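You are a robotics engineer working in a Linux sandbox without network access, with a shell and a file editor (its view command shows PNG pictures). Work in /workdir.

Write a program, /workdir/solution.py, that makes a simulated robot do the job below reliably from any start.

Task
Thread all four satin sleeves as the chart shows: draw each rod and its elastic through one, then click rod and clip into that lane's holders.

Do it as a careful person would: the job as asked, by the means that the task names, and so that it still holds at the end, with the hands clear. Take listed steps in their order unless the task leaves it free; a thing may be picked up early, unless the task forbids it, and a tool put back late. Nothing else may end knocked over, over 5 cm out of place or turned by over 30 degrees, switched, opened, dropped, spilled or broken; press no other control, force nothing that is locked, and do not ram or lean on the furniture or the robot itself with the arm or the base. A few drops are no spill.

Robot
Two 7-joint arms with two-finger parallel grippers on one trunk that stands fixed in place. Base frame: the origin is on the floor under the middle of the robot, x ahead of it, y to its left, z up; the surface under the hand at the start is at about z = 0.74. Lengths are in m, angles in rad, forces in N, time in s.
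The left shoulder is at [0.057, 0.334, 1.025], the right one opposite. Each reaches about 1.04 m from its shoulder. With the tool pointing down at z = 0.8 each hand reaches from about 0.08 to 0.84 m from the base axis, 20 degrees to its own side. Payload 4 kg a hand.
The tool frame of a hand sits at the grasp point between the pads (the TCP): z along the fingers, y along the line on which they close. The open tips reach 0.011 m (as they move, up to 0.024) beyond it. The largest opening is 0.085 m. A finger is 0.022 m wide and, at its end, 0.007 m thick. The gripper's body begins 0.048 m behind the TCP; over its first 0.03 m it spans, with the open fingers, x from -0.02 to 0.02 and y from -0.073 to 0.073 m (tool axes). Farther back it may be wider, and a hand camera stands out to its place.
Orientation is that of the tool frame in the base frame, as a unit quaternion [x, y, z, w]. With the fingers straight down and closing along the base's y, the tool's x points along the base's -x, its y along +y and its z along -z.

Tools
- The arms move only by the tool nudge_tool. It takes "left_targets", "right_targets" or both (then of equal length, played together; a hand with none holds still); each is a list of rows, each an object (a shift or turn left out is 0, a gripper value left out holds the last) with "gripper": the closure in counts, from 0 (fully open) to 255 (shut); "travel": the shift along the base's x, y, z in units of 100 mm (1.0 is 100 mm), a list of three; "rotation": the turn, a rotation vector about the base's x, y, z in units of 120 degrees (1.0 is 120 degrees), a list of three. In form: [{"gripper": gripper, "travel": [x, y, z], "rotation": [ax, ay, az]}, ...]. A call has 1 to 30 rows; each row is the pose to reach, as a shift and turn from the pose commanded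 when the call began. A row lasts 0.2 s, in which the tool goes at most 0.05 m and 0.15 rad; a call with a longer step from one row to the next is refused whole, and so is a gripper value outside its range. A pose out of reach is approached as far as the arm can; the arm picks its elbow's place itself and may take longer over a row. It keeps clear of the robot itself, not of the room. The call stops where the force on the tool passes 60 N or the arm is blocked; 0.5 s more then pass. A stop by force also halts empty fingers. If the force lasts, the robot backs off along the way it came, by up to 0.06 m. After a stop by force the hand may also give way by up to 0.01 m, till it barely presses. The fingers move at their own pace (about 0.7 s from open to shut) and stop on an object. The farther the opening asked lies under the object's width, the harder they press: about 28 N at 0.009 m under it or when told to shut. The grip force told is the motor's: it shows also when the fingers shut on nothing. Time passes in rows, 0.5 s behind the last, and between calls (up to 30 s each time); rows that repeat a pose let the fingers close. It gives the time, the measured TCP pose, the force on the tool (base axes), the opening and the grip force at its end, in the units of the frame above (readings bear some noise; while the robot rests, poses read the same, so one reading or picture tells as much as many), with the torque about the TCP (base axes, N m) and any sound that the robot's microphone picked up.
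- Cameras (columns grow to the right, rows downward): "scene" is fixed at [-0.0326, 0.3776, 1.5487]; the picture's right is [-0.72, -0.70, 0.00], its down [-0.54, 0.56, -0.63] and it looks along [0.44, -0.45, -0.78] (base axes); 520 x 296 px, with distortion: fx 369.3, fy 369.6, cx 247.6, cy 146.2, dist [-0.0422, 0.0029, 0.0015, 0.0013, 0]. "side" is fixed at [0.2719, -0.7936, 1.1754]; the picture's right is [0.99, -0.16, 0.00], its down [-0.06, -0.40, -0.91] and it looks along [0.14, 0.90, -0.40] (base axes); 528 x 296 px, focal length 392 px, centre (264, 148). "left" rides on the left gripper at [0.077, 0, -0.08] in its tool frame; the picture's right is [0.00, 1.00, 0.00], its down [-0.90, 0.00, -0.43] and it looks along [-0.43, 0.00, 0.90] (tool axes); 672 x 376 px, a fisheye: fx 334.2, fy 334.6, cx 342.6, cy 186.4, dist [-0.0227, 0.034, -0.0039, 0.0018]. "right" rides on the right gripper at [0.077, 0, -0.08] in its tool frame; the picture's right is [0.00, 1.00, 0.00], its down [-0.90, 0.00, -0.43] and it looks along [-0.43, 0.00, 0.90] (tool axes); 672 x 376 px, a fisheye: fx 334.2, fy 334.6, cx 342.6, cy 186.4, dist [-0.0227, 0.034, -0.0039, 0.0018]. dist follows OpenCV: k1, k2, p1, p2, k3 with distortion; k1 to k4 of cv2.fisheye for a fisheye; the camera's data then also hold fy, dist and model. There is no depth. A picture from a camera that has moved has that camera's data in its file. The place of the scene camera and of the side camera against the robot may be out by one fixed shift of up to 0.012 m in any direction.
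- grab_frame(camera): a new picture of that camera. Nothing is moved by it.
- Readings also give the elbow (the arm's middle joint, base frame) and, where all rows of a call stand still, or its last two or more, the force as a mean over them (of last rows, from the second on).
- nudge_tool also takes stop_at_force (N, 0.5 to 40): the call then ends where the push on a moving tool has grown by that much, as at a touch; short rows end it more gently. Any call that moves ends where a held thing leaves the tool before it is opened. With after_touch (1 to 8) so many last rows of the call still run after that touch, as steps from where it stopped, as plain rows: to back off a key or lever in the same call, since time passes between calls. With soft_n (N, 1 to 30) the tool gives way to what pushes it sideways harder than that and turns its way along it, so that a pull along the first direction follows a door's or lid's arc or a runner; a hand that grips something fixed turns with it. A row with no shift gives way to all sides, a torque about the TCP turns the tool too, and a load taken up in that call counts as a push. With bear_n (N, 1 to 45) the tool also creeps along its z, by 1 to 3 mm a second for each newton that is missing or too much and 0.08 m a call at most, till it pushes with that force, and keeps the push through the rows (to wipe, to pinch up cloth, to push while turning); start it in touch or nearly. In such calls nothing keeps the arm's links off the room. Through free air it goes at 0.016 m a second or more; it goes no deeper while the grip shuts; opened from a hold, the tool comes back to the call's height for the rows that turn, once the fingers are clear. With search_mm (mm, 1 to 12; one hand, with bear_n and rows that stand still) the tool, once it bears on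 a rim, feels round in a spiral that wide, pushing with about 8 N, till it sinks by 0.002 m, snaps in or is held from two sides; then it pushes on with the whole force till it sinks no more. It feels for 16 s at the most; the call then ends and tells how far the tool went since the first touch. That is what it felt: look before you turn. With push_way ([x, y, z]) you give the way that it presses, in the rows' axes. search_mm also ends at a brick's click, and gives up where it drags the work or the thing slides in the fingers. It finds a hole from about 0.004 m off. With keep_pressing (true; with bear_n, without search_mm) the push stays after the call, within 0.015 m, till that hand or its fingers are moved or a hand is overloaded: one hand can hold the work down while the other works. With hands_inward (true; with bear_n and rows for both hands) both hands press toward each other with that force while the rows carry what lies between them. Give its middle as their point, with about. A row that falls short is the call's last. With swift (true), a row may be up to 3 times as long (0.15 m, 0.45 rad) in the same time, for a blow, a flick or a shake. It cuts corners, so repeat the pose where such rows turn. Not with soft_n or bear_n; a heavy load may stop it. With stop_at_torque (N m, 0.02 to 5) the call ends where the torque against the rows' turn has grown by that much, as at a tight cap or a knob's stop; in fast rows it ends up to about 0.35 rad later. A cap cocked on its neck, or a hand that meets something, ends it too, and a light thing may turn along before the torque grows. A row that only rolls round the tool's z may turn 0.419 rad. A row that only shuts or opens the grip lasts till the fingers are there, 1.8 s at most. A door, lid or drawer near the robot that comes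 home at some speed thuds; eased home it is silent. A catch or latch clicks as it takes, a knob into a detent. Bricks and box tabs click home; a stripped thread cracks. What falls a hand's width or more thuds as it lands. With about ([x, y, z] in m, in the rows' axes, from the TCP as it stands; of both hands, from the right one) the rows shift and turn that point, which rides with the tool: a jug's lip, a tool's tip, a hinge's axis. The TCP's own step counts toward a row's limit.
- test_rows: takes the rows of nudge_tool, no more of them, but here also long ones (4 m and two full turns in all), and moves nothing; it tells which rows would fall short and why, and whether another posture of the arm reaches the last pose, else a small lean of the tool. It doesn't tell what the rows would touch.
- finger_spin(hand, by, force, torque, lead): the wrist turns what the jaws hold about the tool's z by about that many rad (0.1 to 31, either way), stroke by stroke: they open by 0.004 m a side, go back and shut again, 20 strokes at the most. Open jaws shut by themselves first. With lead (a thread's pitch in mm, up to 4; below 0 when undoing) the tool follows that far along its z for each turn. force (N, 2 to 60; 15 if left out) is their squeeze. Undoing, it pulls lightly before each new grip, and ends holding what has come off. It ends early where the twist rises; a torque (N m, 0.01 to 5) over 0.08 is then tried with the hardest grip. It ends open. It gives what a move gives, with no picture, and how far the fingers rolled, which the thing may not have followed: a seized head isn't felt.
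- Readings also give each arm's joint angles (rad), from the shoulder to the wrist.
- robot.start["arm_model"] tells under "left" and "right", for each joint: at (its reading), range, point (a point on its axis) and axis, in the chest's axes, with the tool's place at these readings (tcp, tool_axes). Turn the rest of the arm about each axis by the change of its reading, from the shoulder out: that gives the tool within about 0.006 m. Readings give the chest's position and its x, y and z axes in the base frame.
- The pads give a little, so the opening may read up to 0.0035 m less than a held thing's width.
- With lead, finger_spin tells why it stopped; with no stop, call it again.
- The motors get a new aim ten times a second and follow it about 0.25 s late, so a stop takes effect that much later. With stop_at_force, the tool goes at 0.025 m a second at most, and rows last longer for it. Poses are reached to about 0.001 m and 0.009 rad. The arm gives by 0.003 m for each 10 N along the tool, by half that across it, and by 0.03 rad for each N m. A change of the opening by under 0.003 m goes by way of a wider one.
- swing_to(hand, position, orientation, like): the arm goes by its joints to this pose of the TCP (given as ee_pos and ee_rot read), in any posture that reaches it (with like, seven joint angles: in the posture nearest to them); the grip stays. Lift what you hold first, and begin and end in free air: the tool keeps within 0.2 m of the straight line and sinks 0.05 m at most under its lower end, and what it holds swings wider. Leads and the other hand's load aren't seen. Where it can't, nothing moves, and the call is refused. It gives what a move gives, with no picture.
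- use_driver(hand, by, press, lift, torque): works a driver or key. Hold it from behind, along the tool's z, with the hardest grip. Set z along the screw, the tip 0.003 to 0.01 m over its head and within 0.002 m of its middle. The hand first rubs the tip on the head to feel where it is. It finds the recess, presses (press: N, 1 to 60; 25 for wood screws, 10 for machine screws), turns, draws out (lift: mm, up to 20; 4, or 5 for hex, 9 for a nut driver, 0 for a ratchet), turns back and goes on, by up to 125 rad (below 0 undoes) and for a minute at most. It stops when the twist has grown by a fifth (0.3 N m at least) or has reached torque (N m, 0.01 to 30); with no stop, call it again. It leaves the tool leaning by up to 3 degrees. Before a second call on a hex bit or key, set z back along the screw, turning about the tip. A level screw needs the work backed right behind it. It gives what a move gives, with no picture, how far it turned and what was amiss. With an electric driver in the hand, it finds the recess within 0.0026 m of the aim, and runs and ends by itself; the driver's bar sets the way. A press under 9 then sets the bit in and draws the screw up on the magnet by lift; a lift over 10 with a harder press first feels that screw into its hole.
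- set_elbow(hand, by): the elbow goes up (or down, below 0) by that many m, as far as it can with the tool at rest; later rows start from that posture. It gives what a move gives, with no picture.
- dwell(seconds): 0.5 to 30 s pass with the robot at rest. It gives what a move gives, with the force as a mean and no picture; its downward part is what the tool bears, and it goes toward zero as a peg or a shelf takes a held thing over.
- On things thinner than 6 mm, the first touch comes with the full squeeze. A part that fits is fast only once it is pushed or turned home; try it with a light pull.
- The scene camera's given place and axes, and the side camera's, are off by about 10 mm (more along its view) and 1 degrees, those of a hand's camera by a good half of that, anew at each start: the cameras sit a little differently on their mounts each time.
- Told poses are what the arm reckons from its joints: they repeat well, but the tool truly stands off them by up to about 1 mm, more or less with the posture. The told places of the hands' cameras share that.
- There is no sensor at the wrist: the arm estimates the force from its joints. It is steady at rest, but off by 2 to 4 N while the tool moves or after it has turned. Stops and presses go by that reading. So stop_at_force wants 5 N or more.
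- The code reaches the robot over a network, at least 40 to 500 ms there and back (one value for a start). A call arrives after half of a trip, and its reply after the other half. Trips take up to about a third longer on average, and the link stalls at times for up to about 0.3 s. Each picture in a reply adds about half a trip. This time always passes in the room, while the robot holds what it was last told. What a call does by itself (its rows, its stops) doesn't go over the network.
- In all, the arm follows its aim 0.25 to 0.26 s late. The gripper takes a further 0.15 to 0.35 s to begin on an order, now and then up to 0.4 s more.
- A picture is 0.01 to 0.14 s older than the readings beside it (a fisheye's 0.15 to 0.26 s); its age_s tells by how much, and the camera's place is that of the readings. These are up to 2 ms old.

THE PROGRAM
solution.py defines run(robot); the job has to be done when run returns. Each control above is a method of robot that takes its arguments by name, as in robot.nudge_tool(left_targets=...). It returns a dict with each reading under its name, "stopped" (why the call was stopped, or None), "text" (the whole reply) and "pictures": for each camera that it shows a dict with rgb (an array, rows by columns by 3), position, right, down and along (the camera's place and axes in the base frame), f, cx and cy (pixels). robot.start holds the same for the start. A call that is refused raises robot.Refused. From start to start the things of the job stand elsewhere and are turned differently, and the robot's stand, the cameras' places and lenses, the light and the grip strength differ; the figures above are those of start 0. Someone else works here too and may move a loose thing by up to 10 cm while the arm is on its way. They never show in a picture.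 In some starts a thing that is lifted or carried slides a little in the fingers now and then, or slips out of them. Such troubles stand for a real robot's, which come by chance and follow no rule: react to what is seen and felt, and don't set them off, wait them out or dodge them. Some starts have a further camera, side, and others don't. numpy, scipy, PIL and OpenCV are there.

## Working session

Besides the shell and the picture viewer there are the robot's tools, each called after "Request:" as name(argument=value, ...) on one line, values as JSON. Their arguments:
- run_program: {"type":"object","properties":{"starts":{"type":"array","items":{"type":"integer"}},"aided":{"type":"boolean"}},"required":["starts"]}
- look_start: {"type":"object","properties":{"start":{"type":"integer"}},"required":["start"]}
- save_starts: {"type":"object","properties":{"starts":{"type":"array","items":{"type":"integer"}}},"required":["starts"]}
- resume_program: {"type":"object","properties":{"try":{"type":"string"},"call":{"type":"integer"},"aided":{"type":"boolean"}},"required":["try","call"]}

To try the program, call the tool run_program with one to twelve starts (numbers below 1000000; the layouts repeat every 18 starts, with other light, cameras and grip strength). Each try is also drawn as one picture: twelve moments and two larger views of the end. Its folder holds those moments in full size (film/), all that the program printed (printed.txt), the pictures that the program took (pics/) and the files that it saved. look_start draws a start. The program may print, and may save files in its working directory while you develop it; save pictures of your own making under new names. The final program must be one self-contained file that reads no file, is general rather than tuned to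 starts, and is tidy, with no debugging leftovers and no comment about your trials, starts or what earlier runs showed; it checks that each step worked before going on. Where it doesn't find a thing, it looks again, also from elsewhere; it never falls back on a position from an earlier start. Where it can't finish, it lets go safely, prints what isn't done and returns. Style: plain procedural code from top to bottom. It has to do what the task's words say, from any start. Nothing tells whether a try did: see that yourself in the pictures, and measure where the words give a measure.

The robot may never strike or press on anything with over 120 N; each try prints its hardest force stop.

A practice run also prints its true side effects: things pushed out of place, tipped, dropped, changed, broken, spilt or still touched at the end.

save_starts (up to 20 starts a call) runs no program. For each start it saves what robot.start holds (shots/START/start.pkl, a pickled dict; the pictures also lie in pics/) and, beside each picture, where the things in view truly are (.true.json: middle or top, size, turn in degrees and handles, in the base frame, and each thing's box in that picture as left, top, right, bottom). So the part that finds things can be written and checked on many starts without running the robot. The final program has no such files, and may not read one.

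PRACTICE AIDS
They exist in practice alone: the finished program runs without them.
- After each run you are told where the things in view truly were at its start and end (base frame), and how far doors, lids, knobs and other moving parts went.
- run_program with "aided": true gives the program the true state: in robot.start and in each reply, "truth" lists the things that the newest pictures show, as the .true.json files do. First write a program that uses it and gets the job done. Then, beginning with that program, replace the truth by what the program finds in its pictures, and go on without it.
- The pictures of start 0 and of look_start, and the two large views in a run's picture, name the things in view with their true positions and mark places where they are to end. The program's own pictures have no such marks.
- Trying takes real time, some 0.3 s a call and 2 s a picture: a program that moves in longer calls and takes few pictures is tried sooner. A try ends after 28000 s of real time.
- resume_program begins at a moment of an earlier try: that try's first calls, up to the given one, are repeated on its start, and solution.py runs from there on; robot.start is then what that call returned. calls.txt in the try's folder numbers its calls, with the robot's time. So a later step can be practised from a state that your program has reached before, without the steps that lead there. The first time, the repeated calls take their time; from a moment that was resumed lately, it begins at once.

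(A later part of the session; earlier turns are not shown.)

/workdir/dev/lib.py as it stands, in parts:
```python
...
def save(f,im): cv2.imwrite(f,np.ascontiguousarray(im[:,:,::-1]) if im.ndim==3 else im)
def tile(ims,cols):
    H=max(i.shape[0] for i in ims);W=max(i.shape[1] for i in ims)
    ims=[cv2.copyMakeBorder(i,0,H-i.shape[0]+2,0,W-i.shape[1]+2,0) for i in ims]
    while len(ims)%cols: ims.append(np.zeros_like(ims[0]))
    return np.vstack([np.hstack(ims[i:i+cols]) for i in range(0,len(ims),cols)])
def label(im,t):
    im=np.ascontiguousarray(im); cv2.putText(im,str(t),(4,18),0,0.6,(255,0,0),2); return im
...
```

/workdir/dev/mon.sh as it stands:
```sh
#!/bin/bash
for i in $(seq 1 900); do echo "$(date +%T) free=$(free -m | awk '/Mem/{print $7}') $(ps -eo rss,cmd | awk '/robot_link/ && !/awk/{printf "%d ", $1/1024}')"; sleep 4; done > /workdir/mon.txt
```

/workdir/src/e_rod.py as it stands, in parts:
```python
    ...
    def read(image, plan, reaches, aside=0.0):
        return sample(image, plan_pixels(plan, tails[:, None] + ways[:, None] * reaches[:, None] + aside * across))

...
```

Request:
run_program(starts=[312,313,314,315,316,317,318,319,320,321])

```text
start 312: the program ran to its end; ended at 745 s after 379 calls; force stops 0; side effects: none; picture: runs/049_start312/film.png
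truly, at the start (base frame, m): elastic cord middle [0.375, 0.153, 0.755]; stop clip middle [0.361, 0.201, 0.771], turned -9.0 degrees; jig rod middle [0.347, -0.001, 0.766], turned -90.0 degrees; elastic cord middle [0.436, 0.115, 0.755]; stop clip middle [0.429, 0.184, 0.771], turned -90.0 degrees; jig rod middle [0.423, -0.001, 0.766], turned -90.0 degrees; elastic cord middle [0.499, 0.15, 0.755]; stop clip middle [0.5, 0.232, 0.771], turned -78.0 degrees; jig rod middle [0.499, -0.001, 0.766], turned -90.0 degrees; elastic cord middle [0.598, 0.136, 0.755]; stop clip middle [0.666, 0.224, 0.765], turned -156.0 degrees; jig rod middle [0.575, -0.001, 0.766], turned -90.0 degrees; threading jig middle [0.474, -0.136, 0.773], turned -90.0 degrees; threading chart middle [0.697, -0.13, 0.886], turned -90.0 degrees
truly, at the end (base frame, m): elastic cord middle [0.358, -0.137, 0.772]; stop clip middle [0.385, -0.045, 0.778], turned -90.0 degrees; jig rod middle [0.346, -0.311, 0.771], turned -90.0 degrees; elastic cord middle [0.435, -0.139, 0.772]; stop clip middle [0.461, -0.046, 0.778], turned -91.0 degrees; jig rod middle [0.422, -0.311, 0.771], turned -90.0 degrees; elastic cord middle [0.508, -0.139, 0.772]; stop clip middle [0.537, -0.046, 0.778], turned -90.0 degrees; jig rod middle [0.498, -0.311, 0.771], turned -90.0 degrees; elastic cord middle [0.584, -0.139, 0.772]; stop clip middle [0.613, -0.046, 0.778], turned -90.0 degrees; jig rod middle [0.574, -0.311, 0.771], turned -90.0 degrees; threading jig middle [0.474, -0.136, 0.773], turned -90.0 degrees; threading chart middle [0.697, -0.13, 0.886], turned -90.0 degrees

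start 313: the program ran to its end; ended at 955 s after 565 calls; force stops 0; side effects: none; picture: runs/049_start313/film.png
truly, at the start (base frame, m): elastic cord middle [0.252, 0.124, 0.754]; stop clip middle [0.241, 0.245, 0.759], turned -101.0 degrees; jig rod middle [0.247, -0.024, 0.766], turned -91.0 degrees; elastic cord middle [0.359, 0.132, 0.753]; stop clip middle [0.404, 0.207, 0.77], turned 101.0 degrees; jig rod middle [0.323, -0.025, 0.766], turned -91.0 degrees; elastic cord middle [0.458, 0.076, 0.755]; stop clip middle [0.572, 0.099, 0.764], turned -150.0 degrees; jig rod middle [0.399, -0.026, 0.766], turned -91.0 degrees; elastic cord middle [0.521, 0.144, 0.752]; stop clip middle [0.51, 0.205, 0.77], turned 38.0 degrees; jig rod middle [0.475, -0.027, 0.766], turned -91.0 degrees; threading chart middle [0.597, -0.18, 0.886], turned -90.0 degrees; threading jig middle [0.373, -0.161, 0.773], turned -91.0 degrees
truly, at the end (base frame, m): elastic cord middle [0.257, -0.162, 0.772]; stop clip middle [0.284, -0.069, 0.778], turned -91.0 degrees; jig rod middle [0.244, -0.334, 0.771], turned -91.0 degrees; elastic cord middle [0.332, -0.163, 0.771]; stop clip middle [0.36, -0.07, 0.778], turned -91.0 degrees; jig rod middle [0.32, -0.335, 0.771], turned -91.0 degrees; elastic cord middle [0.407, -0.165, 0.772]; stop clip middle [0.437, -0.071, 0.778], turned -91.0 degrees; jig rod middle [0.396, -0.336, 0.771], turned -91.0 degrees; elastic cord middle [0.483, -0.162, 0.773]; stop clip middle [0.512, -0.071, 0.778], turned -91.0 degrees; jig rod middle [0.472, -0.337, 0.771], turned -91.0 degrees; threading jig middle [0.373, -0.161, 0.773], turned -91.0 degrees; threading chart middle [0.597, -0.18, 0.886], turned -90.0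 degrees
white lane: stopped in row 1 (left hand): the held thing left the tool; the commanded pose is now the measured one
white lane: stopped in row 19 (left hand): the held thing left the tool; the commanded pose is now the measured one

start 314: the program ran to its end; ended at 660 s after 420 calls; force stops 0; side effects: none; picture: runs/049_start314/film.png
truly, at the start (base frame, m): elastic cord middle [0.415, 0.072, 0.755]; stop clip middle [0.408, 0.14, 0.771], turned -90.0 degrees; jig rod middle [0.402, -0.045, 0.766], turned -90.0 degrees; elastic cord middle [0.511, 0.118, 0.755]; stop clip middle [0.49, 0.161, 0.771], turned 36.0 degrees; jig rod middle [0.478, -0.045, 0.766], turned -90.0 degrees; elastic cord middle [0.543, 0.135, 0.753]; stop clip middle [0.567, 0.187, 0.77], turned 103.0 degrees; jig rod middle [0.554, -0.045, 0.766], turned -90.0 degrees; elastic cord middle [0.669, 0.108, 0.754]; stop clip middle [0.717, 0.16, 0.765], turned 89.0 degrees; jig rod middle [0.63, -0.045, 0.766], turned -90.0 degrees; threading jig middle [0.529, -0.18, 0.773], turned -90.0 degrees; threading chart middle [0.747, -0.18, 0.886], turned -90.0 degrees
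truly, at the end (base frame, m): elastic cord middle [0.414, -0.183, 0.772]; stop clip middle [0.44, -0.089, 0.778], turned -90.0 degrees; jig rod middle [0.402, -0.355, 0.771], turned -90.0 degrees; elastic cord middle [0.485, -0.182, 0.772]; stop clip middle [0.516, -0.089, 0.778], turned -90.0 degrees; jig rod middle [0.478, -0.355, 0.771], turned -90.0 degrees; elastic cord middle [0.568, -0.181, 0.773]; stop clip middle [0.592, -0.089, 0.778], turned -90.0 degrees; jig rod middle [0.554, -0.355, 0.771], turned -90.0 degrees; elastic cord middle [0.639, -0.179, 0.772]; stop clip middle [0.668, -0.089, 0.778], turned -91.0 degrees; jig rod middle [0.63, -0.355, 0.771], turned -90.0 degrees; threading jig middle [0.529, -0.18, 0.773], turned -90.0 degrees; threading chart middle [0.747, -0.18, 0.886], turned -90.0 degrees

start 315: the program ran to its end; ended at 709 s after 447 calls; force stops 0; side effects: none; picture: runs/049_start315/film.png
truly, at the start (base frame, m): elastic cord middle [0.265, 0.122, 0.755]; stop clip middle [0.258, 0.19, 0.771], turned -90.0 degrees; jig rod middle [0.252, 0.005, 0.766], turned -90.0 degrees; elastic cord middle [0.328, 0.157, 0.754]; stop clip middle [0.316, 0.279, 0.759], turned -93.0 degrees; jig rod middle [0.328, 0.005, 0.766], turned -90.0 degrees; elastic cord middle [0.438, 0.133, 0.755]; stop clip middle [0.512, 0.21, 0.771], turned -118.0 degrees; jig rod middle [0.404, 0.005, 0.766], turned -90.0 degrees; elastic cord middle [0.452, 0.167, 0.754]; stop clip middle [0.431, 0.267, 0.759], turned -158.0 degrees; jig rod middle [0.48, 0.005, 0.766], turned -90.0 degrees; threading chart middle [0.597, -0.13, 0.886], turned -90.0 degrees; threading jig middle [0.379, -0.13, 0.773], turned -90.0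 degrees
truly, at the end (base frame, m): elastic cord middle [0.264, -0.133, 0.772]; stop clip middle [0.29, -0.039, 0.778], turned -90.0 degrees; jig rod middle [0.252, -0.305, 0.771], turned -89.0 degrees; elastic cord middle [0.339, -0.132, 0.772]; stop clip middle [0.366, -0.039, 0.778], turned -90.0 degrees; jig rod middle [0.328, -0.305, 0.771], turned -90.0 degrees; elastic cord middle [0.412, -0.134, 0.772]; stop clip middle [0.442, -0.039, 0.778], turned -91.0 degrees; jig rod middle [0.404, -0.305, 0.771], turned -90.0 degrees; elastic cord middle [0.494, -0.131, 0.772]; stop clip middle [0.518, -0.039, 0.778], turned -91.0 degrees; jig rod middle [0.48, -0.305, 0.771], turned -90.0 degrees; threading jig middle [0.38, -0.13, 0.773], turned -90.0 degrees; threading chart middle [0.597, -0.13, 0.886], turned -90.0 degrees

start 316: the program ran to its end; ended at 778 s after 508 calls; force stops 0; side effects: none; picture: runs/049_start316/film.png
truly, at the start (base frame, m): elastic cord middle [0.506, 0.086, 0.755]; stop clip middle [0.628, 0.09, 0.759], turned 116.0 degrees; jig rod middle [0.313, 0.052, 0.754], turned -177.0 degrees; elastic cord middle [0.382, 0.09, 0.755]; stop clip middle [0.405, 0.174, 0.771], turned -173.0 degrees; jig rod middle [0.378, -0.045, 0.766], turned -90.0 degrees; elastic cord middle [0.538, 0.109, 0.753]; stop clip middle [0.605, 0.175, 0.768], turned 12.0 degrees; jig rod middle [0.454, -0.045, 0.766], turned -90.0 degrees; elastic cord middle [0.421, 0.118, 0.755]; stop clip middle [0.338, 0.216, 0.748], turned -84.0 degrees; jig rod middle [0.56, -0.006, 0.754], turned -56.0 degrees; threading chart middle [0.647, -0.18, 0.886], turned -90.0 degrees; threading jig middle [0.43, -0.18, 0.773], turned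 -90.0 degrees
truly, at the end (base frame, m): elastic cord middle [0.542, -0.182, 0.771]; stop clip middle [0.568, -0.089, 0.778], turned -90.0 degrees; jig rod middle [0.53, -0.355, 0.771], turned -90.0 degrees; elastic cord middle [0.389, -0.182, 0.772]; stop clip middle [0.416, -0.089, 0.778], turned -90.0 degrees; jig rod middle [0.378, -0.355, 0.771], turned -90.0 degrees; elastic cord middle [0.308, -0.18, 0.772]; stop clip middle [0.34, -0.089, 0.778], turned -91.0 degrees; jig rod middle [0.302, -0.355, 0.771], turned -90.0 degrees; elastic cord middle [0.464, -0.178, 0.772]; stop clip middle [0.492, -0.089, 0.778], turned -90.0 degrees; jig rod middle [0.454, -0.355, 0.771], turned -90.0 degrees; threading jig middle [0.43, -0.18, 0.773], turned -90.0 degrees; threading chart middle [0.647, -0.18, 0.886], turned -90.0 degrees

start 317: the program ran to its end; ended at 1001 s after 645 calls; force stops 0; side effects: none; picture: runs/049_start317/film.png
truly, at the start (base frame, m): elastic cord middle [0.413, 0.184, 0.755]; stop clip middle [0.497, 0.264, 0.759], turned 141.0 degrees; jig rod middle [0.352, 0.005, 0.766], turned -90.0 degrees; elastic cord middle [0.406, 0.157, 0.754]; stop clip middle [0.366, 0.266, 0.759], turned -114.0 degrees; jig rod middle [0.428, 0.005, 0.766], turned -90.0 degrees; elastic cord middle [0.575, 0.171, 0.755]; stop clip middle [0.661, 0.211, 0.767], turned 97.0 degrees; jig rod middle [0.504, 0.005, 0.766], turned -90.0 degrees; elastic cord middle [0.547, 0.146, 0.755]; stop clip middle [0.575, 0.196, 0.771], turned -179.0 degrees; jig rod middle [0.58, 0.005, 0.766], turned -90.0 degrees; threading jig middle [0.48, -0.13, 0.773], turned -90.0 degrees; threading chart middle [0.697, -0.13, 0.886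], turned -90.0 degrees
truly, at the end (base frame, m): elastic cord middle [0.361, -0.128, 0.773]; stop clip middle [0.39, -0.039, 0.778], turned -91.0 degrees; jig rod middle [0.352, -0.305, 0.771], turned -90.0 degrees; elastic cord middle [0.439, -0.132, 0.772]; stop clip middle [0.466, -0.039, 0.778], turned -90.0 degrees; jig rod middle [0.428, -0.305, 0.771], turned -90.0 degrees; elastic cord middle [0.515, -0.126, 0.772]; stop clip middle [0.542, -0.039, 0.778], turned -90.0 degrees; jig rod middle [0.504, -0.305, 0.771], turned -90.0 degrees; elastic cord middle [0.589, -0.127, 0.772]; stop clip middle [0.618, -0.039, 0.778], turned -90.0 degrees; jig rod middle [0.58, -0.305, 0.771], turned -90.0 degrees; threading jig middle [0.48, -0.13, 0.773], turned -90.0 degrees; threading chart middle [0.697, -0.13, 0.886], turned -90.0 degrees
blue lane: the rod's nose isn't to be seen

start 318: the program ran to its end; ended at 822 s after 542 calls; force stops 0; side effects: none; picture: runs/049_start318/film.png
truly, at the start (base frame, m): elastic cord middle [0.51, 0.095, 0.758]; stop clip middle [0.532, 0.221, 0.762], turned -50.0 degrees; jig rod middle [0.464, 0.091, 0.755], turned 92.0 degrees; elastic cord middle [0.519, 0.124, 0.754]; stop clip middle [0.489, 0.209, 0.759], turned 4.0 degrees; jig rod middle [0.475, -0.04, 0.766], turned -90.0 degrees; elastic cord middle [0.493, 0.113, 0.756]; stop clip middle [0.391, 0.168, 0.771], turned -34.0 degrees; jig rod middle [0.551, -0.041, 0.766], turned -90.0 degrees; elastic cord middle [0.66, 0.077, 0.753]; stop clip middle [0.725, 0.086, 0.761], turned 102.0 degrees; jig rod middle [0.627, -0.042, 0.766], turned -90.0 degrees; threading jig middle [0.526, -0.176, 0.773], turned -90.0 degrees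; threading chart middle [0.747, -0.18, 0.886], turned -90.0 degrees
truly, at the end (base frame, m): elastic cord middle [0.479, -0.176, 0.774]; stop clip middle [0.512, -0.086, 0.778], turned -89.0 degrees; jig rod middle [0.473, -0.351, 0.771], turned -90.0 degrees; elastic cord middle [0.406, -0.177, 0.772]; stop clip middle [0.437, -0.085, 0.778], turned -91.0 degrees; jig rod middle [0.397, -0.351, 0.771], turned -90.0 degrees; elastic cord middle [0.56, -0.179, 0.771]; stop clip middle [0.589, -0.086, 0.778], turned -91.0 degrees; jig rod middle [0.549, -0.351, 0.771], turned -90.0 degrees; elastic cord middle [0.639, -0.175, 0.773]; stop clip middle [0.665, -0.086, 0.778], turned -91.0 degrees; jig rod middle [0.625, -0.352, 0.771], turned -90.0 degrees; threading jig middle [0.526, -0.176, 0.773], turned -90.0 degrees; threading chart middle [0.747, -0.18, 0.886], turned -90.0 degrees

start 319: the program ran to its end; ended at 887 s after 553 calls; force stops 0; side effects: none; picture: runs/049_start319/film.png
truly, at the start (base frame, m): elastic cord middle [0.274, 0.224, 0.752]; stop clip middle [0.267, 0.304, 0.761], turned 25.0 degrees; jig rod middle [0.25, 0.046, 0.766], turned -90.0 degrees; elastic cord middle [0.339, 0.163, 0.755]; stop clip middle [0.332, 0.232, 0.771], turned -90.0 degrees; jig rod middle [0.326, 0.046, 0.766], turned -90.0 degrees; elastic cord middle [0.493, 0.179, 0.753]; stop clip middle [0.561, 0.21, 0.768], turned -6.0 degrees; jig rod middle [0.402, 0.046, 0.766], turned -90.0 degrees; elastic cord middle [0.461, 0.228, 0.753]; stop clip middle [0.394, 0.322, 0.759], turned -10.0 degrees; jig rod middle [0.478, 0.046, 0.766], turned -90.0 degrees; threading jig middle [0.378, -0.089, 0.773], turned -90.0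 degrees; threading chart middle [0.597, -0.08, 0.886], turned -90.0 degrees
truly, at the end (base frame, m): elastic cord middle [0.258, -0.088, 0.772]; stop clip middle [0.289, 0.002, 0.778], turned -90.0 degrees; jig rod middle [0.251, -0.264, 0.771], turned -90.0 degrees; elastic cord middle [0.339, -0.091, 0.772]; stop clip middle [0.365, 0.002, 0.778], turned -91.0 degrees; jig rod middle [0.327, -0.264, 0.771], turned -90.0 degrees; elastic cord middle [0.413, -0.086, 0.773]; stop clip middle [0.441, 0.002, 0.778], turned -90.0 degrees; jig rod middle [0.403, -0.264, 0.771], turned -90.0 degrees; elastic cord middle [0.489, -0.085, 0.772]; stop clip middle [0.516, 0.002, 0.778], turned -90.0 degrees; jig rod middle [0.479, -0.264, 0.771], turned -89.0 degrees; threading jig middle [0.378, -0.089, 0.773], turned -90.0 degrees; threading chart middle [0.597, -0.08, 0.886], turned -90.0 degrees
blue lane: the rod's nose isn't to be seen
red lane: the rod doesn't lie in its holder

start 320: the program ran to its end; ended at 909 s after 519 calls; force stops 0; side effects: none; picture: runs/049_start320/film.png
truly, at the start (base frame, m): elastic cord middle [0.449, 0.319, 0.742]; stop clip middle [0.499, 0.269, 0.759], turned 162.0 degrees; jig rod middle [0.435, 0.471, 0.742], turned 101.0 degrees; elastic cord middle [0.586, 0.257, 0.754]; stop clip middle [0.594, 0.251, 0.765], turned -92.0 degrees; jig rod middle [0.555, 0.413, 0.742], turned 101.0 degrees; elastic cord middle [0.43, 0.135, 0.755]; stop clip middle [0.368, 0.215, 0.771], turned -102.0 degrees; jig rod middle [0.454, 0.005, 0.766], turned -90.0 degrees; elastic cord middle [0.543, 0.122, 0.755]; stop clip middle [0.536, 0.19, 0.771], turned -90.0 degrees; jig rod middle [0.53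, 0.005, 0.766], turned -90.0 degrees; threading chart middle [0.652, -0.181, 0.886], turned -90.0 degrees; threading jig middle [0.43, -0.13, 0.773], turned -90.0 degrees
truly, at the end (base frame, m): elastic cord middle [0.39, -0.133, 0.772]; stop clip middle [0.416, -0.039, 0.778], turned -91.0 degrees; jig rod middle [0.378, -0.305, 0.771], turned -90.0 degrees; elastic cord middle [0.315, -0.124, 0.774]; stop clip middle [0.34, -0.039, 0.778], turned -90.0 degrees; jig rod middle [0.302, -0.305, 0.771], turned -90.0 degrees; elastic cord middle [0.465, -0.131, 0.773]; stop clip middle [0.492, -0.039, 0.778], turned -90.0 degrees; jig rod middle [0.454, -0.305, 0.771], turned -90.0 degrees; elastic cord middle [0.543, -0.132, 0.772]; stop clip middle [0.568, -0.039, 0.778], turned -90.0 degrees; jig rod middle [0.53, -0.305, 0.771], turned -90.0 degrees; threading jig middle [0.429, -0.13, 0.773], turned -90.0 degrees; threading chart middle [0.652, -0.181, 0.886], turned -90.0 degrees
red lane: the rod's nose isn't to be seen

start 321: the program ran to its end; ended at 1364 s after 906 calls; force stops 0; side effects: none; picture: runs/049_start321/film.png
truly, at the start (base frame, m): elastic cord middle [0.312, 0.088, 0.755]; stop clip middle [0.305, 0.157, 0.771], turned -90.0 degrees; jig rod middle [0.299, -0.028, 0.766], turned -90.0 degrees; elastic cord middle [0.465, 0.073, 0.762]; stop clip middle [0.488, 0.123, 0.773], turned 113.0 degrees; jig rod middle [0.408, 0.071, 0.755], turned 112.0 degrees; elastic cord middle [0.426, 0.147, 0.753]; stop clip middle [0.411, 0.219, 0.759], turned 165.0 degrees; jig rod middle [0.451, -0.028, 0.766], turned -90.0 degrees; elastic cord middle [0.489, 0.128, 0.756]; stop clip middle [0.491, 0.24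, 0.759], turned -98.0 degrees; jig rod middle [0.527, -0.028, 0.766], turned -90.0 degrees; threading jig middle [0.426, -0.163, 0.773], turned -90.0 degrees; threading chart middle [0.647, -0.18, 0.886], turned -90.0 degrees
truly, at the end (base frame, m): elastic cord middle [0.463, -0.166, 0.772]; stop clip middle [0.489, -0.073, 0.778], turned -91.0 degrees; jig rod middle [0.45, -0.338, 0.771], turned -91.0 degrees; elastic cord middle [0.303, -0.157, 0.775]; stop clip middle [0.337, -0.073, 0.778], turned -90.0 degrees; jig rod middle [0.298, -0.338, 0.771], turned -91.0 degrees; elastic cord middle [0.387, -0.168, 0.773]; stop clip middle [0.413, -0.073, 0.778], turned -90.0 degrees; jig rod middle [0.374, -0.338, 0.771], turned -90.0 degrees; elastic cord middle [0.535, -0.146, 0.772]; stop clip middle [0.569, -0.008, 0.758], turned -101.0 degrees; jig rod middle [0.526, -0.339, 0.771], turned -90.0 degrees; threading jig middle [0.426, -0.163, 0.773], turned -90.0 degrees; threading chart middle [0.647, -0.18, 0.886], turned -90.0 degrees
white lane: the clip has come out of its tray again
white lane: the clip has come out of its tray again
white lane: the fingers didn't close on the clip
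white lane: the clip has come out of its tray again
white lane: the fingers didn't close on the clip
white lane: stopped in row 1 (left hand): the held thing left the tool; the commanded pose is now the measured one
white lane: the clip has come out of its tray again
blue lane: the rod has to be laid down and taken nearer to its tail
yellow lane: the fingers met something beside the rod
yellow lane: the rod has to be laid down and taken nearer to its tail
```

```bash
cd /workdir; awk 'NR%25==1' mon.txt | head -30; sort -t= -k2 -n mon.txt | head -3; pkill -f mon.sh
```

```text
awk: fatal: cannot open file `mon.txt' for reading: No such file or directory
sort: cannot read: mon.txt: No such file or directory
```

```bash
cd /workdir; cat runs/049_start321/printed.txt; ls runs/049_start321/pics/*.png | xargs -n1 basename | tr '\n' ' ' | cut -c1-1500; ls runs/049_start321/film; head -3 runs/049_start321/calls.txt
```

```text
white lane: the clip has come out of its tray again
white lane: the clip has come out of its tray again
white lane: the fingers didn't close on the clip
white lane: the clip has come out of its tray again
white lane: the fingers didn't close on the clip
white lane: stopped in row 1 (left hand): the held thing left the tool; the commanded pose is now the measured one
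white lane: the clip has come out of its tray again
blue lane: the rod has to be laid down and taken nearer to its tail
yellow lane: the fingers met something beside the rod
yellow lane: the rod has to be laid down and taken nearer to its tail
000_left.png 000_right.png 000_scene.png 000_side.png 006_left.png 007_right.png 011_left.png 012_right.png 017_left.png 018_right.png 021_left.png 022_right.png 024_left.png 025_right.png 029_left.png 031_left.png 034_left.png 036_left.png 039_left.png 047_left.png 073_left.png 075_left.png 083_left.png 085_left.png 087_left.png 091_left.png 099_left.png 101_left.png 103_left.png 106_left.png 108_left.png 127_left.png 129_left.png 131_left.png 134_left.png 142_left.png 144_left.png 147_left.png 149_left.png 152_left.png 165_left.png 167_left.png 172_left.png 176_left.png 178_right.png 181_right.png 184_right.png 196_left.png 203_left.png 211_left.png 219_left.png 228_left.png 239_left.png 241_left.png 249_left.png 260_left.png 262_left.png 266_left.png 270_left.png 272_right.png 274_right.png 276_right.png 278_right.png 282_right.png 289_left.png 300_left.png 302_left.png 310_left.png 319_left.png 321_left.png 323_left.png 325_left.png 329_left.png 341_left.png 343_left.png 346_left.png 351_left.png 353_right.png 355_right.png 357_right.png 359_right.png 362_right.png 371_left.png 378_left.png 388_left.png 390_left.png 399_left.png 407_left.png 409_left.png 411_left.png 413_left.png 418_left.png 428_left.png 430_left.png 433_left.png 437_left.png 440_right.png 442_right.png 444_right.png 446_right.png 449_right.png 457_left.png 467_left.png 469_left.png 477_left.png 488_left.png 490_left.png 494_left.png 498_left.png 500_right.png 502_right.png 504_right.png 506_right.png 50
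00_0s.png
01_50s.png
02_90s.png
03_145s.png
04_227s.png
05_316s.png
06_484s.png
07_631s.png
08_779s.png
09_963s.png
10_1127s.png
11_1364s.png
1 1.3 s nudge_tool
2 2.1 s nudge_tool
3 4.6 s nudge_tool
```

View /workdir/runs/049_start321/film.png

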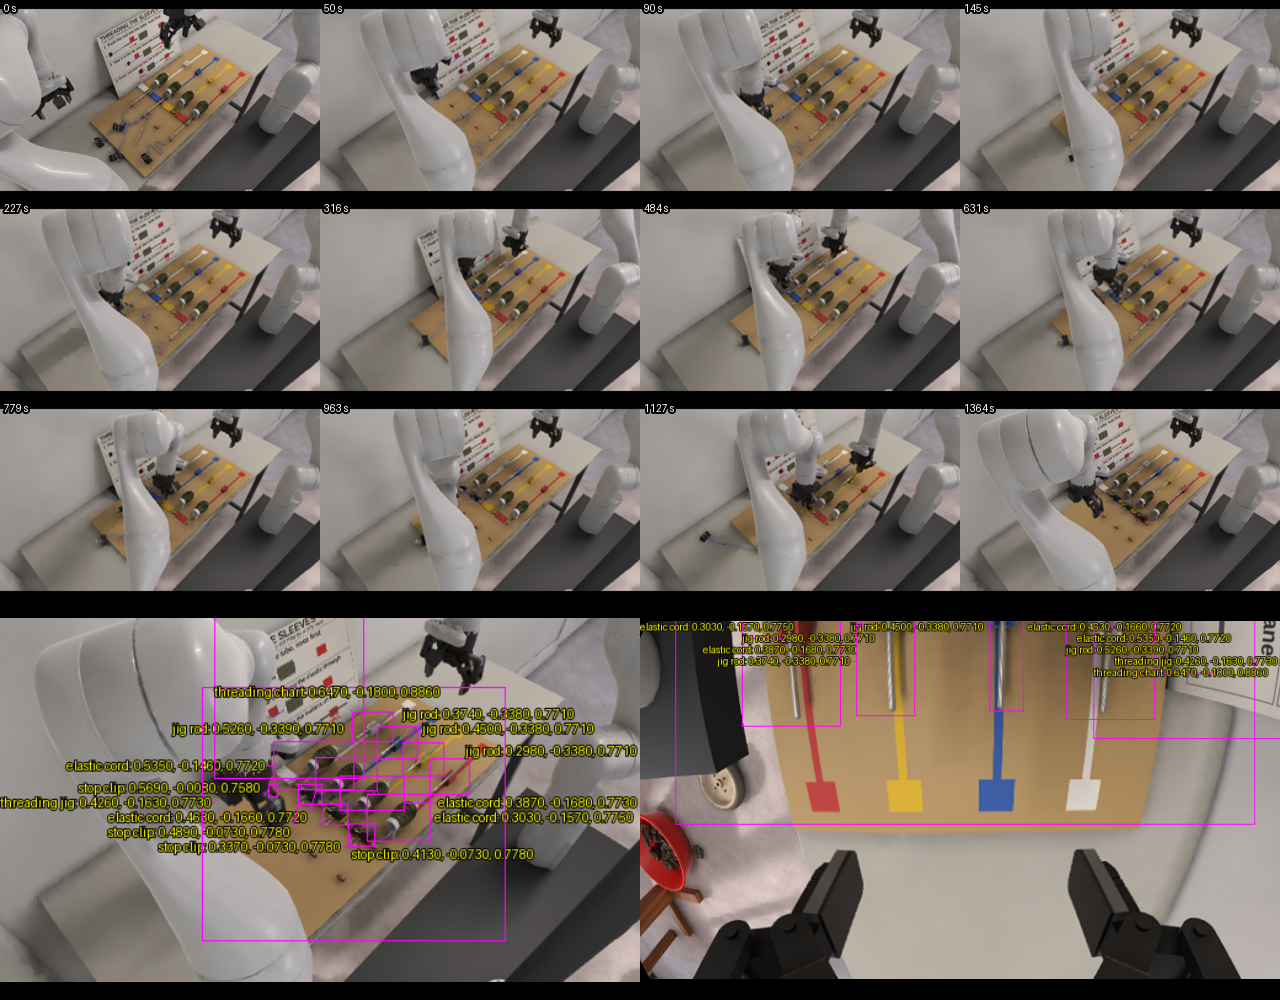

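```bash
cd /workdir; ls runs/049_start321/pics/*.png | xargs -n1 basename | tr '\n' ' ' | cut -c1480-2400; cat > dev/t_p.py <<'E'
exec(open('/workdir/dev/lib.py').read())
r=sys.argv[1]; ims=[]
for i in sys.argv[2:]:
    f=glob.glob(f'{r}/pics/{int(i):03d}_[lr]*.png')[0]; ims.append(label(cv2.imread(f)[:,:,::-1].copy(),i))
save('/workdir/v/m.png',tile(ims,2))
E
python dev/t_p.py runs/049_start321 196 228 239 289 300 371
```

```text
.png 506_right.png 509_right.png 518_left.png 529_right.png 531_right.png 546_left.png 548_left.png 550_left.png 552_left.png 555_left.png 569_left.png 571_left.png 573_left.png 575_left.png 578_left.png 584_left.png 605_left.png 607_left.png 614_left.png 616_left.png 618_left.png 620_left.png 625_left.png 629_left.png 631_right.png 633_right.png 636_right.png 646_left.png 658_right.png 661_right.png 689_right.png 691_right.png 705_left.png 707_left.png 709_left.png 711_left.png 714_left.png 722_left.png 724_left.png 726_left.png 728_left.png 731_left.png 745_left.png 747_left.png 749_left.png 751_left.png 755_left.png 762_left.png 775_left.png 777_left.png 784_left.png 786_left.png 788_left.png 790_left.png 793_left.png 797_left.png 799_right.png 801_right.png 804_right.png 814_left.png 826_right.png 828_right.png 845_left.png 847_left.png 849_left.png 851_left.png 854_left.png 862_left.png 882_left.png 884
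```

View /workdir/v/m.png

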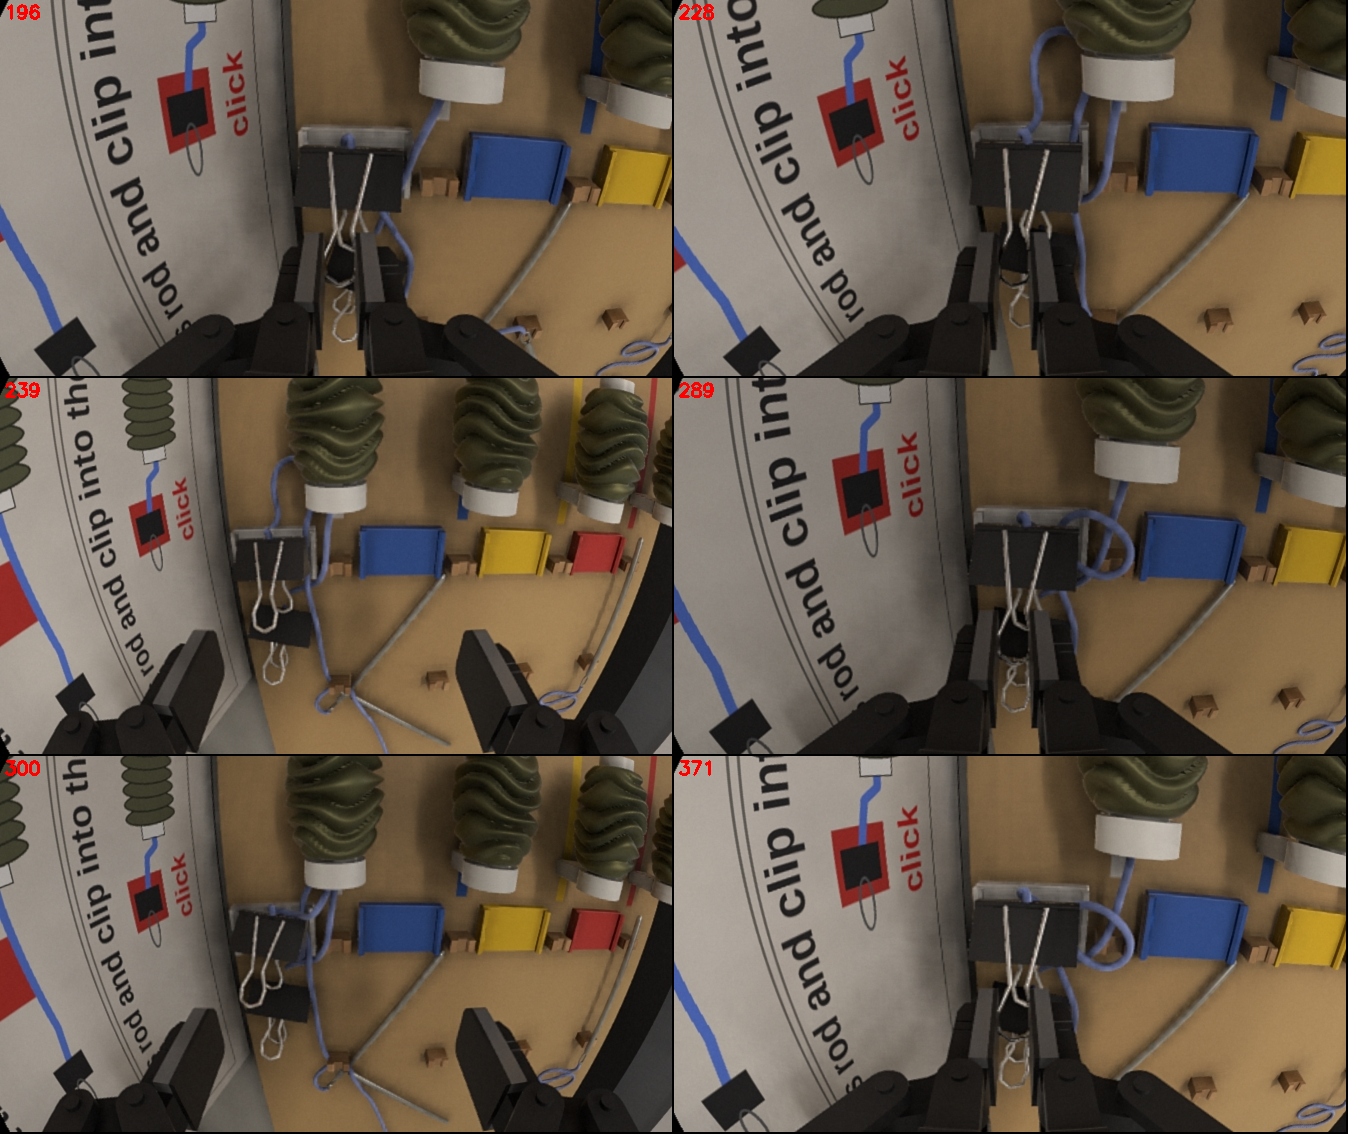

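```bash
cd /workdir; python dev/t_p.py runs/049_start321 31 47 73 83 99 106 127 142
```

```text
(no output)
```

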